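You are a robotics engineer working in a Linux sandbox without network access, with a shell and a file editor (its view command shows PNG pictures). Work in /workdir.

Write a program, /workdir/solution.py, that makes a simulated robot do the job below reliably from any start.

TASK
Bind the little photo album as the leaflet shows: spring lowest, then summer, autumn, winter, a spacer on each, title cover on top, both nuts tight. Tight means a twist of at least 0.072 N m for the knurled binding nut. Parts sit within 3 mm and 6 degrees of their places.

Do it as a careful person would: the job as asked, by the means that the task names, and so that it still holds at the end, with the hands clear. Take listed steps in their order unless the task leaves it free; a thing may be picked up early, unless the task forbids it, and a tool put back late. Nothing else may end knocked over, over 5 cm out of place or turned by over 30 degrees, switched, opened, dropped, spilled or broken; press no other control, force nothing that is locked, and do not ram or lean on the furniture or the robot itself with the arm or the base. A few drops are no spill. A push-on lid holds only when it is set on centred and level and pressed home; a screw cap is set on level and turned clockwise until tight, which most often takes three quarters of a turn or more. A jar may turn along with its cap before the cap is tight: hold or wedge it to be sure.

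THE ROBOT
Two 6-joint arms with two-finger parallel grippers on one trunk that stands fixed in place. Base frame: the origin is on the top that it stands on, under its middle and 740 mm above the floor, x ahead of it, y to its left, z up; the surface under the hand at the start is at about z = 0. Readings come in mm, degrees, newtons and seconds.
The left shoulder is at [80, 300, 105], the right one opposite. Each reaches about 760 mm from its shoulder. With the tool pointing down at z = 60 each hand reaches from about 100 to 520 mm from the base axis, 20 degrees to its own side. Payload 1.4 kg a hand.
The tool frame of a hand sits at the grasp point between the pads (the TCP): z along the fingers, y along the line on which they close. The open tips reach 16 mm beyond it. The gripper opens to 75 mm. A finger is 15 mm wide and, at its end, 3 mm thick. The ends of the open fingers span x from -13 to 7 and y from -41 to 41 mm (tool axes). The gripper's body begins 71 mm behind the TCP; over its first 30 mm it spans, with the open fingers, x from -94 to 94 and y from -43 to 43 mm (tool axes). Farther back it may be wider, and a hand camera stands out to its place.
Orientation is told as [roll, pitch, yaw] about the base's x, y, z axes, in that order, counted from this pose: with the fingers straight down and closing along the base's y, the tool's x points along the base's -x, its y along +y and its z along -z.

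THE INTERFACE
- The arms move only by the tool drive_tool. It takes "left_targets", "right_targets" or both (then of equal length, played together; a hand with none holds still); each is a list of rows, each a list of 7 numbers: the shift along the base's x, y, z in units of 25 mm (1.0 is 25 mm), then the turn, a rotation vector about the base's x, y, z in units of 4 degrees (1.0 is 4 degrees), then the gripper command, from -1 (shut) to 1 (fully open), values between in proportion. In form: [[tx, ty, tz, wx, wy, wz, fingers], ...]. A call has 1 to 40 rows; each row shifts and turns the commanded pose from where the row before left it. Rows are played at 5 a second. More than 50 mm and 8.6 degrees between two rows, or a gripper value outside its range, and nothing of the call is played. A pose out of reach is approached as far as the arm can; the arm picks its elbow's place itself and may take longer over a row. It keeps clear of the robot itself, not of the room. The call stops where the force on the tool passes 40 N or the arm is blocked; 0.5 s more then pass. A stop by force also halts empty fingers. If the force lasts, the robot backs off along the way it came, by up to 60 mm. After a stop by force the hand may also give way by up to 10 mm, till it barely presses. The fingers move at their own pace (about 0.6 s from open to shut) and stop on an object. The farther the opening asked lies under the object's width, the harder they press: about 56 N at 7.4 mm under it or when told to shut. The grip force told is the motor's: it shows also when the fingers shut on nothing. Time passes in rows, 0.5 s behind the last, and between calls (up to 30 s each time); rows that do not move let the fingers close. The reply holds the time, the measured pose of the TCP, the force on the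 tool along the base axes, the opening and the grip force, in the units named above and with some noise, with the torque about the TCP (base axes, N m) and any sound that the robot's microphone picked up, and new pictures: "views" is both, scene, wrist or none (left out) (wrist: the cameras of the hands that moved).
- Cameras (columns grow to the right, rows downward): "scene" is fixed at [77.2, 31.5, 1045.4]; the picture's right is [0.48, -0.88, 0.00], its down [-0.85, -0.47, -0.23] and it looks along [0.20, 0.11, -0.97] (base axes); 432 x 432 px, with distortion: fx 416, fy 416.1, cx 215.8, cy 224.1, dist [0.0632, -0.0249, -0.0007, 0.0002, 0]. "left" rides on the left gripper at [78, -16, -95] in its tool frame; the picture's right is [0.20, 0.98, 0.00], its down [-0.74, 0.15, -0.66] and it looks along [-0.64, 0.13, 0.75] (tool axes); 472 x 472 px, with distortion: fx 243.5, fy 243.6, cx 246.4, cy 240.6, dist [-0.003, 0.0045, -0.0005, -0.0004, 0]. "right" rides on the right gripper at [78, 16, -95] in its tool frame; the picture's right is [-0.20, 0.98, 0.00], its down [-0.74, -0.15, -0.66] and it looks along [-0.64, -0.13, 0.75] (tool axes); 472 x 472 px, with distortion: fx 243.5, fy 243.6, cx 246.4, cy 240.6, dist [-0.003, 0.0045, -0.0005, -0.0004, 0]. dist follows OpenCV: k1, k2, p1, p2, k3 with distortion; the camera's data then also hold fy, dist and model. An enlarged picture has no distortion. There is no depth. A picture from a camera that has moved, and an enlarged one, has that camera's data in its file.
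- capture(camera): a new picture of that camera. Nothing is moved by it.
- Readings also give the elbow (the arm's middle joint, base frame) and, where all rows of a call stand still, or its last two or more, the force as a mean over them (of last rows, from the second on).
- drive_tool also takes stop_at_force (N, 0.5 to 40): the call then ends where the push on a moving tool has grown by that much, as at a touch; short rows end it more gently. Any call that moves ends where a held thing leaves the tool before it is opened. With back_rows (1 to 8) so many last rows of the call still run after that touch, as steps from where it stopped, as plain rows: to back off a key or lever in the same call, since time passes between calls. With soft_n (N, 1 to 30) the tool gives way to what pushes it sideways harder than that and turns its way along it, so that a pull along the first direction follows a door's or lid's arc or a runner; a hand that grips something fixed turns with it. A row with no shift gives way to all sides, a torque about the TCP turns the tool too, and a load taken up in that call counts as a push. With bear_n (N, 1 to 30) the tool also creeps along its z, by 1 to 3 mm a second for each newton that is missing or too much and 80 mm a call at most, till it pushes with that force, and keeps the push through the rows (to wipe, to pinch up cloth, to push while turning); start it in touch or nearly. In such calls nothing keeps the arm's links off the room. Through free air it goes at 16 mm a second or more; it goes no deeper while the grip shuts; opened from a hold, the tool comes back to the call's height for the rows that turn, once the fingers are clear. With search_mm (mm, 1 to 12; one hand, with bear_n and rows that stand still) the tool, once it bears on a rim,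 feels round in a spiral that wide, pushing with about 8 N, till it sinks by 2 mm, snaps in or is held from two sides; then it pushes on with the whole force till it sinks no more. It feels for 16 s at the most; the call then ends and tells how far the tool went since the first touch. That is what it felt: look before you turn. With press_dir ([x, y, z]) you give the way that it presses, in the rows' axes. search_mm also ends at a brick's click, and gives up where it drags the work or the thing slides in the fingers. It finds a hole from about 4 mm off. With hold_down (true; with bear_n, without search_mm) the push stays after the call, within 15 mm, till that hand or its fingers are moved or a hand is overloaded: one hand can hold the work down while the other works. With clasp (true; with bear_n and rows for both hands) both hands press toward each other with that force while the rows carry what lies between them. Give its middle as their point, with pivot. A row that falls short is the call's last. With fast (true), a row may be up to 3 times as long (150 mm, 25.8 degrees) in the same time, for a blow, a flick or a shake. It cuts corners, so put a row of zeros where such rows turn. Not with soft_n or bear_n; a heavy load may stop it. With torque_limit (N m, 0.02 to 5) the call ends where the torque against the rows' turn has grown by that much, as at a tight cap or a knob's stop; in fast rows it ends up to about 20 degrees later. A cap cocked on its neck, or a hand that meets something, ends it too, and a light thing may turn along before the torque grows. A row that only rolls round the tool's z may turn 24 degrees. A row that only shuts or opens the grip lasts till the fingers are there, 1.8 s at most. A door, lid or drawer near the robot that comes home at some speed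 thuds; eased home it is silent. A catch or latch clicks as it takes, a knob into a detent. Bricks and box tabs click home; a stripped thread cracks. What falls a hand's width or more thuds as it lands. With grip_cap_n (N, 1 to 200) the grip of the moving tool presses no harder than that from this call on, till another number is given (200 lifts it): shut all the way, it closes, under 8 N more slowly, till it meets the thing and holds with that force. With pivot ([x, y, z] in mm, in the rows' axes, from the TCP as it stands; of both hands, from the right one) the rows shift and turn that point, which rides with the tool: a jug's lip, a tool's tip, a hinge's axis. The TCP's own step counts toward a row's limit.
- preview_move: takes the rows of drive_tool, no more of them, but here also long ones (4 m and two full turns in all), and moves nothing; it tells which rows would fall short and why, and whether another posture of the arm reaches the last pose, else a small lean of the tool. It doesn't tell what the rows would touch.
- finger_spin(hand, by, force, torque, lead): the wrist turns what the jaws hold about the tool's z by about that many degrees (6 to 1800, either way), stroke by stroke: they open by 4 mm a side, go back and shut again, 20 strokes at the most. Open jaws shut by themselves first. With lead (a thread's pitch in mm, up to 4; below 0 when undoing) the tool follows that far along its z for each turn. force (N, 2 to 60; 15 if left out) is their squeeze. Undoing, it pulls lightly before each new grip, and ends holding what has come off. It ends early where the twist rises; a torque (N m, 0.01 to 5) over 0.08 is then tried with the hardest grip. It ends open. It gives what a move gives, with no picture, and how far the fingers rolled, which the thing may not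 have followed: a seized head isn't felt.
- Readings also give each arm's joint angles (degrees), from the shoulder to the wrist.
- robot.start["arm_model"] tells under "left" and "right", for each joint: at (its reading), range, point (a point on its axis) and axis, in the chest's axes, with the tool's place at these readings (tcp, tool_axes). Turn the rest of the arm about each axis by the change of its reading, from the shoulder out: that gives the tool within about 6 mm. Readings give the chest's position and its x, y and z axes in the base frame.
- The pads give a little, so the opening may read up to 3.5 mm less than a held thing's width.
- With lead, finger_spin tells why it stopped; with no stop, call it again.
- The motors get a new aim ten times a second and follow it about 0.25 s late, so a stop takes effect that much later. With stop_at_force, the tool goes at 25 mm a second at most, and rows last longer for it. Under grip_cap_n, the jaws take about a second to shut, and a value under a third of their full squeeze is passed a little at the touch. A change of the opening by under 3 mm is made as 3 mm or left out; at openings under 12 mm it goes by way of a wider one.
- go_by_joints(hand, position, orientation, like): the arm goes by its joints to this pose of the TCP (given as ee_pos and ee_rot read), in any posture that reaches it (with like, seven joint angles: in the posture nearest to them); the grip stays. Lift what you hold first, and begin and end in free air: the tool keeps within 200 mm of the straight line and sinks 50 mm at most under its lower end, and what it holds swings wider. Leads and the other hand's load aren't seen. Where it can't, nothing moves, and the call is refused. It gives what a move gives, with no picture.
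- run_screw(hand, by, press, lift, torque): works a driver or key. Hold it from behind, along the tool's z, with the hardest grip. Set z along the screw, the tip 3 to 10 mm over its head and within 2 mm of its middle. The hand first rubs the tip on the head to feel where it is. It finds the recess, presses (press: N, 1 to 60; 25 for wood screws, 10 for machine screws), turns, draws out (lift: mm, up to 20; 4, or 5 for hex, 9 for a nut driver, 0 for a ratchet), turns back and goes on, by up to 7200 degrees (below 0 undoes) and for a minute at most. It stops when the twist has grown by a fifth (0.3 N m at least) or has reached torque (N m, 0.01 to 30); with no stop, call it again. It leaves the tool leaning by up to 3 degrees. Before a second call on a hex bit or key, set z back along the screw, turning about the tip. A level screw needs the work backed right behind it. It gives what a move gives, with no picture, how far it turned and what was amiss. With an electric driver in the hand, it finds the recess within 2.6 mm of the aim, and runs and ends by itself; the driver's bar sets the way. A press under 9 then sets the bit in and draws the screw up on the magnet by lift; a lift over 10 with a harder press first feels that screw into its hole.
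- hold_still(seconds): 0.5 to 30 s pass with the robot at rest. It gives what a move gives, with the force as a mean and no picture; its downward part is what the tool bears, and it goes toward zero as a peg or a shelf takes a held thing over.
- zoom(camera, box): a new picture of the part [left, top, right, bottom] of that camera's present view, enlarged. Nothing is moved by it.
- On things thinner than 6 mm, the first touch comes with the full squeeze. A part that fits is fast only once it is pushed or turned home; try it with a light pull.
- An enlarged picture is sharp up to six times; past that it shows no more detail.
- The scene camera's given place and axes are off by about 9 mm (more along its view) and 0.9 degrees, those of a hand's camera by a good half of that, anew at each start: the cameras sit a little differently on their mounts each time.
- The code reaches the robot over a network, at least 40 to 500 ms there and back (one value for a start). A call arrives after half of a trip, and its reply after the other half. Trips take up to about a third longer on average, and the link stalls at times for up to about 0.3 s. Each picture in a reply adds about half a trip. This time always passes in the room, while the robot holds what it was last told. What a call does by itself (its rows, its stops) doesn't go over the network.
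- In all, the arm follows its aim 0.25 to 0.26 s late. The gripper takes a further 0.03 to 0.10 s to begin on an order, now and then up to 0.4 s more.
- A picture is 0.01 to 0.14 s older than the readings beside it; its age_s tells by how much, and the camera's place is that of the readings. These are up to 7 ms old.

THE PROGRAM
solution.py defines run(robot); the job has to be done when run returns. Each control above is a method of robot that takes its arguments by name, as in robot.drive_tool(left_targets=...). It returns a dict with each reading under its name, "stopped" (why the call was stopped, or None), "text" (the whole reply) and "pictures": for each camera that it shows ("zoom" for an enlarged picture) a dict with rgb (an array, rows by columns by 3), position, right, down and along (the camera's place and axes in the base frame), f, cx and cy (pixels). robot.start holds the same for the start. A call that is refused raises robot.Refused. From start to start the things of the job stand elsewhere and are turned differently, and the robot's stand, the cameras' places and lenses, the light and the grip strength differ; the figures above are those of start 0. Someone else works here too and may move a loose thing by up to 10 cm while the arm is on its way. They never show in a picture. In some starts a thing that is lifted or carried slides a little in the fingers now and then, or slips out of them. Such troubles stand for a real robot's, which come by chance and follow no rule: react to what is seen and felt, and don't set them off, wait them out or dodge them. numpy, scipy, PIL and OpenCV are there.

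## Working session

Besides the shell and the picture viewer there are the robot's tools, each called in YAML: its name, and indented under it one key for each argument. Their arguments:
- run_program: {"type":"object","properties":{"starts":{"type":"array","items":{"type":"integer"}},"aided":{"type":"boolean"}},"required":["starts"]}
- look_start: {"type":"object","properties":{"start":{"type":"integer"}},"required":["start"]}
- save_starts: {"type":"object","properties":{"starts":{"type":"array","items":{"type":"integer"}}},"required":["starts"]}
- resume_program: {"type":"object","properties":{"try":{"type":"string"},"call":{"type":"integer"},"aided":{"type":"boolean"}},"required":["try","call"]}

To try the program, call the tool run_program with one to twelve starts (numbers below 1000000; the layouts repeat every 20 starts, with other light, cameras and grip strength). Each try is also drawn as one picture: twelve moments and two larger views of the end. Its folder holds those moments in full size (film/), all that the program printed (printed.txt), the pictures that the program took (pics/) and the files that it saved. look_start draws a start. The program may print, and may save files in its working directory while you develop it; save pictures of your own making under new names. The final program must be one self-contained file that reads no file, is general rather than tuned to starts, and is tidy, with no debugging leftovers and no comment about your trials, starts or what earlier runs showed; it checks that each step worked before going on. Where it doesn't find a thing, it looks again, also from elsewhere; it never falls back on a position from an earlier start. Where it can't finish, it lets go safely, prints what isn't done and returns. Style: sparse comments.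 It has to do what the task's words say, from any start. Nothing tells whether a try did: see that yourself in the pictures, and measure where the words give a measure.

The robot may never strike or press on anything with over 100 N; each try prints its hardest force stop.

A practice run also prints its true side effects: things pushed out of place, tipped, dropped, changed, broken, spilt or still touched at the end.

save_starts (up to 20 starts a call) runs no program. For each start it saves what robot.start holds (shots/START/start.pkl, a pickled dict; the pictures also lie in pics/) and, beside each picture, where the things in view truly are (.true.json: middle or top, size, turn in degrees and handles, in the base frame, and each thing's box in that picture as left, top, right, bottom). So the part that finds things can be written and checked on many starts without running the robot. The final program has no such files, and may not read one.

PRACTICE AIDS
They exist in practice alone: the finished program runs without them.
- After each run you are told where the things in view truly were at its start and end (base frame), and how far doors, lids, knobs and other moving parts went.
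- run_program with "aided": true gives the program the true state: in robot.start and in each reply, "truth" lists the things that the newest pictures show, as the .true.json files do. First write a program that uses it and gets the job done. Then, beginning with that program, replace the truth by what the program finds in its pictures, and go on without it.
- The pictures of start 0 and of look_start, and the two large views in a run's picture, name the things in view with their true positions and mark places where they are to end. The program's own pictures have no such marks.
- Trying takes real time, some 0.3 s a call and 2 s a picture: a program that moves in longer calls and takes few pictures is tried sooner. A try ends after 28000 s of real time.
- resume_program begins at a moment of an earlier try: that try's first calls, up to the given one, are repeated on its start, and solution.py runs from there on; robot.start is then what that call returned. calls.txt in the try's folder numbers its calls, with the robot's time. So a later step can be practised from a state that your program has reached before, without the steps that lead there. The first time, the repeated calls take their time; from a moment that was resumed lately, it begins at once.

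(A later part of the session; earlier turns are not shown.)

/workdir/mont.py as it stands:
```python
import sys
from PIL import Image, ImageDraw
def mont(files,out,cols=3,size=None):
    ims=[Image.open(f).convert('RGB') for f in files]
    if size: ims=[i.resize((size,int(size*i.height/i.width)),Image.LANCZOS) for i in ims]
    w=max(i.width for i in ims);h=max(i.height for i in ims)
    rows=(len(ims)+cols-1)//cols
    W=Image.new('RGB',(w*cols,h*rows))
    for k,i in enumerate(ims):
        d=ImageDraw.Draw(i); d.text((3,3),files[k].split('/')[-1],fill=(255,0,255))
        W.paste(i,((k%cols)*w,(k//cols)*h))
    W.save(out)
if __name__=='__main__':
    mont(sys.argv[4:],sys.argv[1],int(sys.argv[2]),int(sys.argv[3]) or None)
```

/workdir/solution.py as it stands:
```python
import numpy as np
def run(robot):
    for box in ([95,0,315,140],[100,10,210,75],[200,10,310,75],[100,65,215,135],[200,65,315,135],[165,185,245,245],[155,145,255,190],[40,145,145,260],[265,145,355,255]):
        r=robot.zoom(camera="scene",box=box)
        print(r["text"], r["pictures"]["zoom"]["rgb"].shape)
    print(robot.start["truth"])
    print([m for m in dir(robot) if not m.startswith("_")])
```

View /workdir/m1.png

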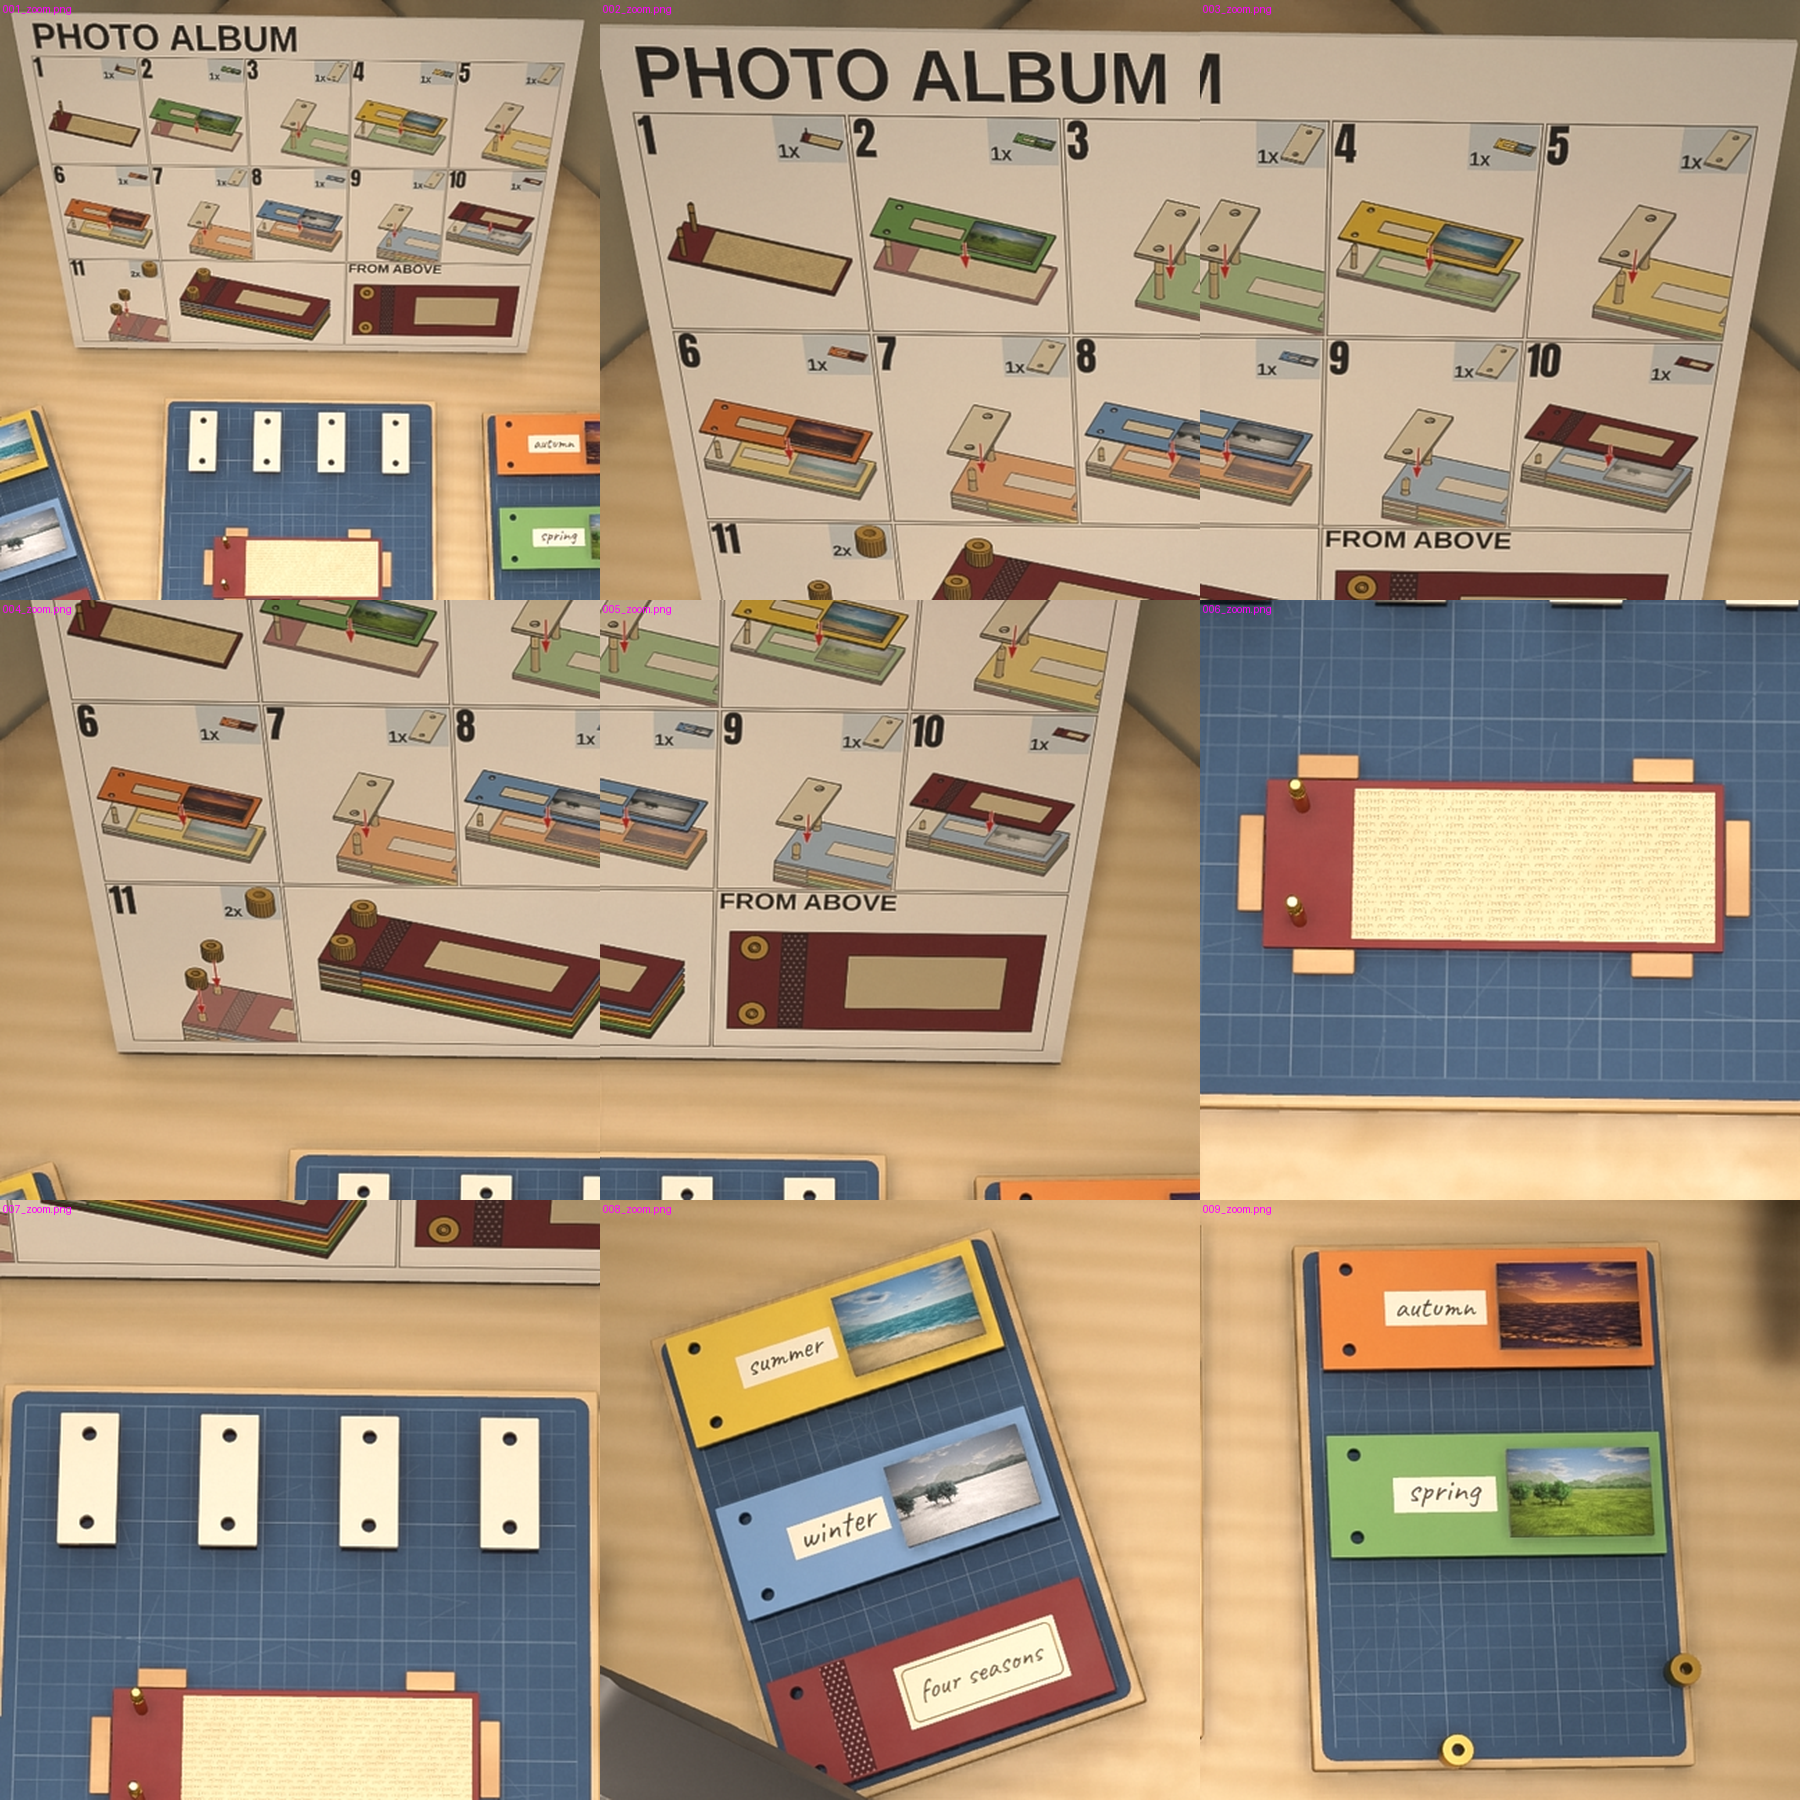

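```bash
cd /workdir; python3 -c "
import json,pickle,collections
S=collections.defaultdict(set)
for s in range(20):
    for c in ['scene','left','right']:
        for t in json.load(open(f'shots/{s}/pics/000_{c}.true.json'))['things']:
            S[t['name']].add((tuple(t['size']),t['tilt'],tuple(t['foot_top_z']),tuple(sorted(t.keys()-{'box','name','centre','size','yaw','tilt','foot_top_z'}))))
            if 'nut' in t['name'] and (t['tilt'] or t['foot_top_z'][0] not in (0,9)): print(s,t)
    d=pickle.load(open(f'shots/{s}/start.pkl','rb'))
    print(s,d['chest position'],[(round(d['pictures'][c]['f']),round(d['pictures'][c]['cx']),round(d['pictures'][c]['cy']),d['pictures'][c]['rgb'].shape[0],list(map(float,d['pictures'][c]['dist']))[:2]) for c in ['left','right','scene']])
for k,v in S.items(): print(k,v)
"
python3 mont.py m1.png 5 380 shots/{1,2,3,5,6,7,9,10,13,15}/pics/000_left.png shots/{1,4,3,5,6,7,9,10,13,15}/pics/000_right.png
```

```text
0 [0.2, 0.1, 104.9] [(244, 246, 241, 472, [-0.003, 0.0045]), (244, 246, 241, 472, [-0.003, 0.0045]), (416, 216, 224, 432, [0.0632, -0.0249])]
1 [-0.1, 0.1, 105.0] [(244, 246, 241, 472, [-0.003, 0.0045]), (244, 246, 241, 472, [-0.003, 0.0045]), (589, 216, 224, 432, [0.0632, -0.0249])]
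2 {'name': 'knurled binding nut', 'centre': [288.0, -513.0, 6.0], 'size': [14.0, 14.0, 12.0], 'yaw': -5.0, 'tilt': 90, 'foot_top_z': [-3.0, 16.0], 'box': [374, 187, 382, 194]}
2 {'name': 'knurled binding nut', 'centre': [288.0, -513.0, 6.0], 'size': [14.0, 14.0, 12.0], 'yaw': -5.0, 'tilt': 90, 'foot_top_z': [-3.0, 16.0]}
2 {'name': 'knurled binding nut', 'centre': [288.0, -513.0, 6.0], 'size': [14.0, 14.0, 12.0], 'yaw': -5.0, 'tilt': 90, 'foot_top_z': [-3.0, 16.0], 'box': [367, 198, 385, 214]}
2 [-0.1, 0.1, 105.0] [(244, 246, 241, 472, [-0.003, 0.0045]), (244, 246, 241, 472, [-0.003, 0.0045]), (467, 216, 224, 432, [0.0632, -0.0249])]
3 {'name': 'knurled binding nut', 'centre': [207.0, -506.0, 6.0], 'size': [14.0, 14.0, 12.0], 'yaw': 92.0, 'tilt': 90, 'foot_top_z': [-3.0, 16.0], 'box': [287, 341, 298, 352]}
3 {'name': 'knurled binding nut', 'centre': [207.0, -506.0, 6.0], 'size': [14.0, 14.0, 12.0], 'yaw': 92.0, 'tilt': 90, 'foot_top_z': [-3.0, 16.0]}
3 {'name': 'knurled binding nut', 'centre': [207.0, -506.0, 6.0], 'size': [14.0, 14.0, 12.0], 'yaw': 92.0, 'tilt': 90, 'foot_top_z': [-3.0, 16.0]}
3 [-0.1, 0.1, 104.9] [(244, 246, 241, 472, [-0.003, 0.0045]), (244, 246, 241, 472, [-0.003, 0.0045]), (582, 216, 224, 432, [0.0632, -0.0249])]
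4 [-0.0, -0.0, 104.8] [(244, 246, 241, 472, [-0.003, 0.0045]), (244, 246, 241, 472, [-0.003, 0.0045]), (427, 216, 224, 432, [0.0632, -0.0249])]
5 {'name': 'knurled binding nut', 'centre': [209.0, -393.0, 6.0], 'size': [14.0, 14.0, 12.0], 'yaw': 87.0, 'tilt': 90, 'foot_top_z': [-3.0, 16.0], 'box': [305, 129, 311, 137]}
5 {'name': 'knurled binding nut', 'centre': [209.0, -393.0, 6.0], 'size': [14.0, 14.0, 12.0], 'yaw': 87.0, 'tilt': 90, 'foot_top_z': [-3.0, 16.0]}
5 {'name': 'knurled binding nut', 'centre': [209.0, -393.0, 6.0], 'size': [14.0, 14.0, 12.0], 'yaw': 87.0, 'tilt': 90, 'foot_top_z': [-3.0, 16.0]}
5 [-0.1, 0.1, 105.3] [(244, 246, 241, 472, [-0.003, 0.0045]), (244, 246, 241, 472, [-0.003, 0.0045]), (449, 216, 224, 432, [0.0632, -0.0249])]
6 [0.0, -0.1, 104.8] [(244, 246, 241, 472, [-0.003, 0.0045]), (244, 246, 241, 472, [-0.003, 0.0045]), (453, 216, 224, 432, [0.0632, -0.0249])]
7 [0.0, -0.1, 105.2] [(244, 246, 241, 472, [-0.003, 0.0045]), (244, 246, 241, 472, [-0.003, 0.0045]), (430, 216, 224, 432, [0.0632, -0.0249])]
8 {'name': 'knurled binding nut', 'centre': [208.0, 12.0, 6.0], 'size': [14.0, 14.0, 12.0], 'yaw': 87.0, 'tilt': 90, 'foot_top_z': [-3.0, 16.0], 'box': [262, 282, 269, 288]}
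8 {'name': 'knurled binding nut', 'centre': [208.0, 12.0, 6.0], 'size': [14.0, 14.0, 12.0], 'yaw': 87.0, 'tilt': 90, 'foot_top_z': [-3.0, 16.0]}
8 {'name': 'knurled binding nut', 'centre': [208.0, 12.0, 6.0], 'size': [14.0, 14.0, 12.0], 'yaw': 87.0, 'tilt': 90, 'foot_top_z': [-3.0, 16.0]}
8 [-0.0, -0.2, 104.9] [(244, 246, 241, 472, [-0.003, 0.0045]), (244, 246, 241, 472, [-0.003, 0.0045]), (372, 216, 224, 432, [0.0632, -0.0249])]
9 {'name': 'knurled binding nut', 'centre': [233.0, -509.0, 6.0], 'size': [14.0, 14.0, 12.0], 'yaw': 1.0, 'tilt': 90, 'foot_top_z': [-3.0, 16.0], 'box': [312, 351, 322, 361]}
9 {'name': 'knurled binding nut', 'centre': [233.0, -509.0, 6.0], 'size': [14.0, 14.0, 12.0], 'yaw': 1.0, 'tilt': 90, 'foot_top_z': [-3.0, 16.0]}
9 {'name': 'knurled binding nut', 'centre': [233.0, -509.0, 6.0], 'size': [14.0, 14.0, 12.0], 'yaw': 1.0, 'tilt': 90, 'foot_top_z': [-3.0, 16.0]}
9 [0.1, -0.1, 104.9] [(244, 246, 241, 472, [-0.003, 0.0045]), (244, 246, 241, 472, [-0.003, 0.0045]), (562, 216, 224, 432, [0.0632, -0.0249])]
10 [-0.1, -0.0, 105.0] [(244, 246, 241, 472, [-0.003, 0.0045]), (244, 246, 241, 472, [-0.003, 0.0045]), (544, 216, 224, 432, [0.0632, -0.0249])]
11 [-0.2, -0.0, 105.0] [(244, 246, 241, 472, [-0.003, 0.0045]), (244, 246, 241, 472, [-0.003, 0.0045]), (377, 216, 224, 432, [0.0632, -0.0249])]
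12 [-0.2, -0.0, 104.9] [(244, 246, 241, 472, [-0.003, 0.0045]), (244, 246, 241, 472, [-0.003, 0.0045]), (571, 216, 224, 432, [0.0632, -0.0249])]
13 [0.1, 0.1, 105.1] [(244, 246, 241, 472, [-0.003, 0.0045]), (244, 246, 241, 472, [-0.003, 0.0045]), (468, 216, 224, 432, [0.0632, -0.0249])]
14 {'name': 'knurled binding nut', 'centre': [309.0, -512.0, 7.0], 'size': [14.0, 14.0, 12.0], 'yaw': -2.0, 'tilt': 90, 'foot_top_z': [-3.0, 16.0], 'box': [342, 311, 350, 318]}
14 {'name': 'knurled binding nut', 'centre': [309.0, -512.0, 7.0], 'size': [14.0, 14.0, 12.0], 'yaw': -2.0, 'tilt': 90, 'foot_top_z': [-3.0, 16.0]}
14 {'name': 'knurled binding nut', 'centre': [309.0, -512.0, 7.0], 'size': [14.0, 14.0, 12.0], 'yaw': -2.0, 'tilt': 90, 'foot_top_z': [-3.0, 16.0]}
14 [-0.1, 0.1, 105.0] [(244, 246, 241, 472, [-0.003, 0.0045]), (244, 246, 241, 472, [-0.003, 0.0045]), (409, 216, 224, 432, [0.0632, -0.0249])]
15 [0.0, -0.0, 104.9] [(244, 246, 241, 472, [-0.003, 0.0045]), (244, 246, 241, 472, [-0.003, 0.0045]), (490, 216, 224, 432, [0.0632, -0.0249])]
16 {'name': 'knurled binding nut', 'centre': [282.0, -509.0, 6.0], 'size': [14.0, 14.0, 12.0], 'yaw': 2.0, 'tilt': 90, 'foot_top_z': [-3.0, 16.0], 'box': [389, 196, 398, 203]}
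16 {'name': 'knurled binding nut', 'centre': [282.0, -509.0, 6.0], 'size': [14.0, 14.0, 12.0], 'yaw': 2.0, 'tilt': 90, 'foot_top_z': [-3.0, 16.0]}
16 {'name': 'knurled binding nut', 'centre': [282.0, -509.0, 6.0], 'size': [14.0, 14.0, 12.0], 'yaw': 2.0, 'tilt': 90, 'foot_top_z': [-3.0, 16.0], 'box': [349, 200, 366, 216]}
16 [0.1, 0.0, 105.1] [(244, 246, 241, 472, [-0.003, 0.0045]), (244, 246, 241, 472, [-0.003, 0.0045]), (484, 216, 224, 432, [0.0632, -0.0249])]
17 [0.1, 0.1, 105.0] [(244, 246, 241, 472, [-0.003, 0.0045]), (244, 246, 241, 472, [-0.003, 0.0045]), (485, 216, 224, 432, [0.0632, -0.0249])]
18 [-0.1, -0.2, 105.0] [(244, 246, 241, 472, [-0.003, 0.0045]), (244, 246, 241, 472, [-0.003, 0.0045]), (495, 216, 224, 432, [0.0632, -0.0249])]
19 [-0.1, -0.0, 105.0] [(244, 246, 241, 472, [-0.003, 0.0045]), (244, 246, 241, 472, [-0.003, 0.0045]), (589, 216, 224, 432, [0.0632, -0.0249])]
green album page {((150.0, 56.0, 5.0), 0, (17.0, 22.0), ())}
spacer strip {((24.0, 56.0, 3.0), 0, (17.0, 20.0), ())}
yellow album page {((150.0, 56.0, 5.0), 0, (17.0, 22.0), ())}
orange album page {((150.0, 56.0, 5.0), 0, (17.0, 22.0), ())}
blue album page {((150.0, 56.0, 5.0), 0, (17.0, 22.0), ())}
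title cover {((150.0, 56.0, 3.0), 0, (17.0, 20.0), ())}
knurled binding nut {((14.0, 14.0, 12.0), 0, (0.0, 12.0), ()), ((14.0, 14.0, 12.0), 0, (9.0, 21.0), ()), ((14.0, 14.0, 12.0), 90, (-3.0, 16.0), ())}
blue craft board {((170.0, 244.0, 17.0), 0, (0.0, 17.0), ()), ((250.0, 240.0, 17.0), 0, (0.0, 17.0), ())}
back cover {((150.0, 56.0, 33.0), 0, (9.0, 42.0), ())}
leaflet {((420.0, 193.0, 265.0), 0, (0.0, 265.0), ())}
```

View /workdir/m1.png

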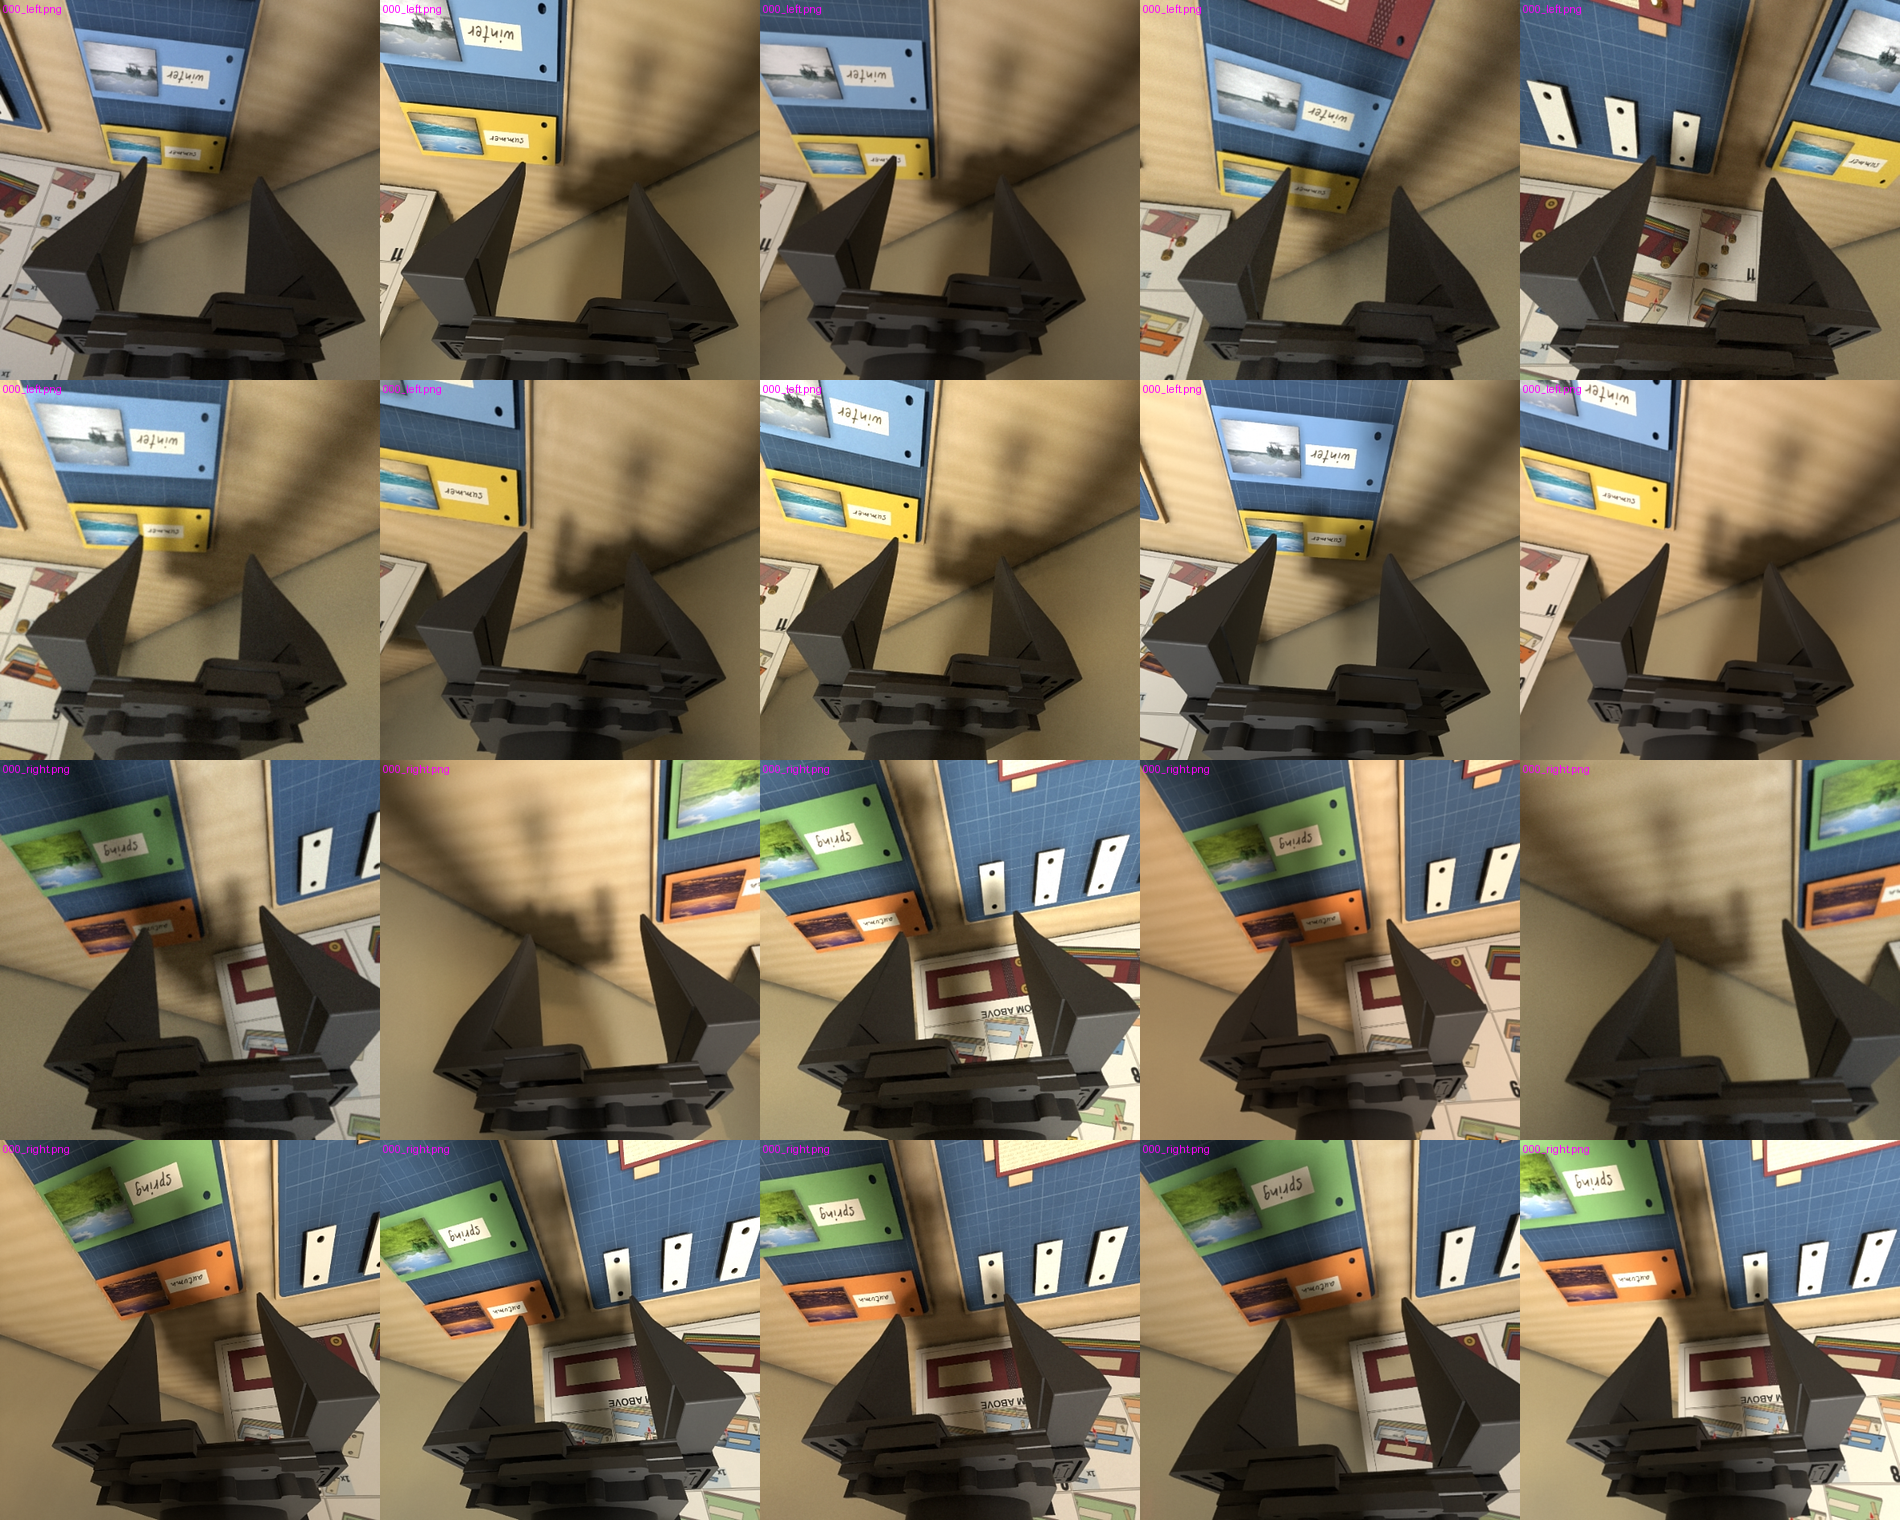

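```bash
mkdir -p /workdir/dev; cd /workdir/dev; cat > base.py <<'EOF'
import pickle
import numpy as np
from scipy.spatial.transform import Rotation as Rot
np.set_printoptions(precision=2, suppress=True, linewidth=200)
R0 = np.diag([-1.0, 1.0, -1.0])
def rpy(a): return Rot.from_euler("xyz", a, degrees=True).as_matrix() @ R0
def pose(r, h): return np.array(r[h+"_ee_pos"], float), rpy(r[h+"_ee_rot"])
def rv(R): return np.degrees(Rot.from_matrix(R).as_rotvec())
def RV(v): return Rot.from_rotvec(np.radians(v)).as_matrix()
LOG=[]
class X:
    def __init__(s, robot):
        s.robot=robot; s.r=robot.start
        s.cmd={h:pose(s.r,h) for h in("left","right")}
        s.g={"left":1.0,"right":1.0}
    def show(s,h,tag=""):
        r=s.r; p,R=pose(r,h)
        print(tag,"t%.1f"%r["time"],"p",p,"rot",np.array(r[h+"_ee_rot"]),"err",p-s.cmd[h][0],rv(R@s.cmd[h][1].T),"F",r[h+"_force"],"w",r[h+"_grip_width"],r[h+"_grip_force"],r["stopped"] or "")
    def go(s,h,p,R=None,g=None,step=25,astep=8,hold=0,tag="",**kw):
        p0,Ra=s.cmd[h]
        if R is None: R=Ra
        if g is not None: s.g[h]=g
        d=np.array(p,float)-p0; w=rv(R@Ra.T)
        n=int(max(1,np.ceil(np.linalg.norm(d)/step),np.ceil(np.linalg.norm(w)/astep)))
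        rows=[[*(d/n/25),*(w/n/4),s.g[h]]]*n+[[0,0,0,0,0,0,s.g[h]]]*hold
        rows=[[float(x) for x in r] for r in rows]
        for i in range(0,len(rows),40):
            s.r=s.robot.drive_tool(**{h+"_targets":rows[i:i+40]},**kw)
        s.cmd[h]=(np.array(p,float),R)
        s.show(h,tag)
        return s.r
    def rel(s,h,d,w=(0,0,0),**kw):
        return s.go(h,s.cmd[h][0]+np.array(d,float),RV(w)@s.cmd[h][1],**kw)
    def cap(s,h,tag="",box=None):
        r=s.robot.capture(camera=h) if box is None else s.robot.zoom(camera=h,box=box)
        pic=r["pictures"][h if box is None else "zoom"]
        LOG.append(dict(tag=tag,hand=h,pic=pic,read={k:v for k,v in s.r.items() if k not in("pictures","arm_model")},box=box))
        return pic
    def save(s): pickle.dump(LOG,open("log.pkl","wb"))
EOF
cat > e1.py <<'EOF'
def run(robot):
    x=X(robot); h="left"
    x.go(h,[250,450,150],rpy([0,0,0]))
    print(x.r["text"])
    x.go(h,[302,200,120],rpy([0,0,-90]))
    print(x.r["text"])
    for k in range(3): x.rel(h,[0,0,0],tag="zero")
    c=robot.capture(camera=h); print(c.keys(), c["text"])
    x.cap(h)
    for ax in range(3):
        for sg in (1,-1):
            for k in range(10):
                d=np.zeros(3); d[ax]=sg*1.0
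                x.rel(h,d,tag="step%d%+d"%(ax,sg))
    x.go(h,[302,215,60],rpy([0,0,-90]))
    x.cap(h); x.cap(h,box=[150,0,350,200])
    x.go(h,[302,250,60],rpy([0,0,-90]))
    x.cap(h); x.cap(h,box=[150,100,350,300])
    x.go(h,[302,280,60],rpy([-25,0,0])@rpy([0,0,0]).T@rpy([0,0,-90]))
    x.cap(h); x.cap(h,box=[150,100,350,300])
    x.go(h,[302,400,150],rpy([0,0,0]))
    h="right"
    x.go(h,[260,-153,60],rpy([0,0,0]))
    x.cap(h); x.cap(h,box=[170,60,330,220])
    x.go(h,[230,-60,50],rpy([0,0,0]))
    x.cap(h); x.cap(h,box=[170,60,330,220])
    x.go(h,[320,-72,70],rpy([0,0,90]))
    x.cap(h); x.cap(h,box=[150,150,350,350])
    x.save()
EOF
cat base.py e1.py > ../solution.py
```

```text
(no output)
```

run_program:
  starts: [4]
  aided: true

```text
start 4: the program ran to its end; ended at 67 s after 86 calls; force stops 0; side effects: none; picture: runs/003_start4/film.png
truly, at the start (base frame, mm): green album page middle [332.0, -72.0, 20.0], turned -89.0 degrees; spacer strip middle [417.0, 271.0, 19.0], turned -90.0 degrees; yellow album page middle [393.0, 489.0, 20.0], turned -70.0 degrees; spacer strip middle [417.0, 213.0, 19.0], turned -90.0 degrees; orange album page middle [419.0, -69.0, 20.0], turned -89.0 degrees; spacer strip middle [417.0, 155.0, 19.0], turned -90.0 degrees; blue album page middle [311.0, 459.0, 20.0], turned -70.0 degrees; spacer strip middle [417.0, 97.0, 19.0], turned -90.0 degrees; title cover middle [229.0, 429.0, 19.0], turned -70.0 degrees; knurled binding nut middle [216.0, -51.0, 15.0], turned 16.0 degrees; knurled binding nut middle [253.0, -153.0, 15.0], turned 104.0 degrees; blue craft board middle [332.0, -72.0, 9.0], turned -89.0 degrees; blue craft board middle [311.0, 459.0, 9.0], turned -70.0 degrees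; blue craft board middle [342.0, 184.0, 9.0], turned -90.0 degrees; back cover middle [302.0, 184.0, 26.0], turned -90.0 degrees
truly, at the end (base frame, mm): green album page middle [332.0, -72.0, 20.0], turned -89.0 degrees; spacer strip middle [417.0, 271.0, 19.0], turned -90.0 degrees; yellow album page middle [393.0, 489.0, 20.0], turned -70.0 degrees; spacer strip middle [417.0, 213.0, 19.0], turned -90.0 degrees; orange album page middle [419.0, -69.0, 20.0], turned -89.0 degrees; spacer strip middle [417.0, 155.0, 19.0], turned -90.0 degrees; blue album page middle [311.0, 459.0, 20.0], turned -70.0 degrees; spacer strip middle [417.0, 97.0, 19.0], turned -90.0 degrees; title cover middle [229.0, 429.0, 19.0], turned -70.0 degrees; knurled binding nut middle [216.0, -51.0, 15.0], turned 16.0 degrees; knurled binding nut middle [253.0, -153.0, 15.0], turned 104.0 degrees; blue craft board middle [332.0, -72.0, 9.0], turned -89.0 degrees; blue craft board middle [311.0, 459.0, 9.0], turned -70.0 degrees; back cover middle [302.0, 184.0, 26.0], turned -90.0 degrees; blue craft board middle [342.0, 184.0, 9.0], turned -90.0 degrees; leaflet middle [607.0, 184.0, 133.0], turned -90.0 degrees
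302.  200.4 126.1] rot [  0.1  -0.2 -90.3] err [ 0.   0.4 -1.9] [-0.2 -0.1 -0.3] F [-1.7, -0.2, -0.9] w 75.0 0.0 
step2+1 t44.9 p [302.  200.4 127.2] rot [  0.   -0.2 -90.3] err [ 0.   0.4 -1.8] [-0.2  0.  -0.3] F [0.1, 0.6, -0.3] w 75.0 0.0 
step2+1 t45.7 p [301.9 200.3 128.3] rot [  0.   -0.2 -90.3] err [-0.1  0.3 -1.7] [-0.2  0.  -0.3] F [-0.8, 0.9, 0.1] w 75.0 0.0 
step2-1 t46.4 p [302.  200.1 128.3] rot [  0.1  -0.3 -90.3] err [ 0.   0.1 -0.7] [-0.3 -0.1 -0.3] F [0.3, 0.7, 0.1] w 75.0 0.1 
step2-1 t47.2 p [302.2 200.  128.2] rot [  0.1  -0.3 -90.3] err [0.2 0.  0.2] [-0.3 -0.1 -0.3] F [-0.6, 0.7, 0.9] w 75.0 0.1 
step2-1 t48.0 p [302.4 199.9 127.7] rot [  0.2  -0.3 -90.3] err [ 0.4 -0.1  0.7] [-0.3 -0.2 -0.3] F [1.0, 0.7, 1.0] w 75.0 0.0 
step2-1 t48.7 p [302.5 199.9 127.3] rot [  0.2  -0.3 -90.3] err [ 0.5 -0.1  1.3] [-0.3 -0.2 -0.3] F [1.0, 0.0, 1.3] w 75.0 0.1 
step2-1 t49.5 p [302.4 199.9 127.2] rot [  0.2  -0.3 -90.3] err [ 0.4 -0.1  2.2] [-0.3 -0.2 -0.3] F [0.7, -0.3, 0.2] w 75.0 0.0 
step2-1 t50.2 p [301.5 200.2 124.9] rot [  0.   -0.2 -90.3] err [-0.5  0.2  0.9] [-0.2  0.  -0.3] F [0.5, -0.2, 1.0] w 75.0 0.1 
step2-1 t51.0 p [301.9 200.  124.4] rot [  0.1  -0.3 -90.3] err [-0.1  0.   1.4] [-0.3 -0.1 -0.3] F [0.0, -0.5, 0.7] w 75.0 0.0 
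step2-1 t51.8 p [301.8 200.1 122.8] rot [  0.1  -0.2 -90.3] err [-0.2  0.1  0.8] [-0.2 -0.1 -0.3] F [-0.1, -0.1, 0.0] w 75.0 0.1 
step2-1 t52.5 p [301.6 200.1 121.6] rot [  0.1  -0.2 -90.3] err [-0.4  0.1  0.6] [-0.2 -0.1 -0.3] F [-0.3, 0.9, 0.8] w 75.0 0.1 
step2-1 t53.3 p [301.8 200.1 121.1] rot [  0.   -0.2 -90.3] err [-0.2  0.1  1.1] [-0.2  0.  -0.3] F [0.3, 1.2, 0.1] w 75.0 0.0 
 t54.5 p [301.5 214.2  61.4] rot [  0.3  -0.3 -90.2] err [-0.5 -0.8  1.4] [-0.3 -0.3 -0.2] F [1.0, -1.8, 1.9] w 75.0 0.2 
 t55.5 p [302.2 249.3  59.5] rot [  0.   -0.1 -90.2] err [ 0.2 -0.7 -0.5] [-0.1  0.  -0.2] F [1.6, -0.9, 0.3] w 75.0 0.0 
 t57.1 p [303.8 280.3  61.2] rot [  0.6 -24.8 -90.4] err [1.8 0.3 1.2] [ 0.2  -0.54 -0.15] F [1.7, -0.9, 0.8] w 75.0 0.1 
 t60.2 p [302.5 399.2 148.9] rot [-0.1 -0.2 -0.4] err [ 0.5 -0.8 -1.1] [-0.1 -0.2 -0.4] F [-0.9, -0.4, -0.4] w 75.0 0.1 
 t62.1 p [ 259.7 -153.3   60.6] rot [ 0.2  0.6 -0.1] err [-0.3 -0.3  0.6] [ 0.2  0.6 -0.1] F [2.9, 0.8, 0.5] w 75.0 0.0 
 t63.7 p [227.9 -61.1  50.3] rot [0.1 0.3 0.1] err [-2.1 -1.1  0.3] [0.1 0.3 0.1] F [-2.7, -4.0, -3.4] w 75.0 0.1 
 t66.8 p [318.2 -72.4  69.6] rot [-0.2 -0.2 89.8] err [-1.8 -0.4 -0.4] [ 0.2 -0.2 -0.2] F [-3.1, -1.7, -0.7] w 75.0 0.1
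```

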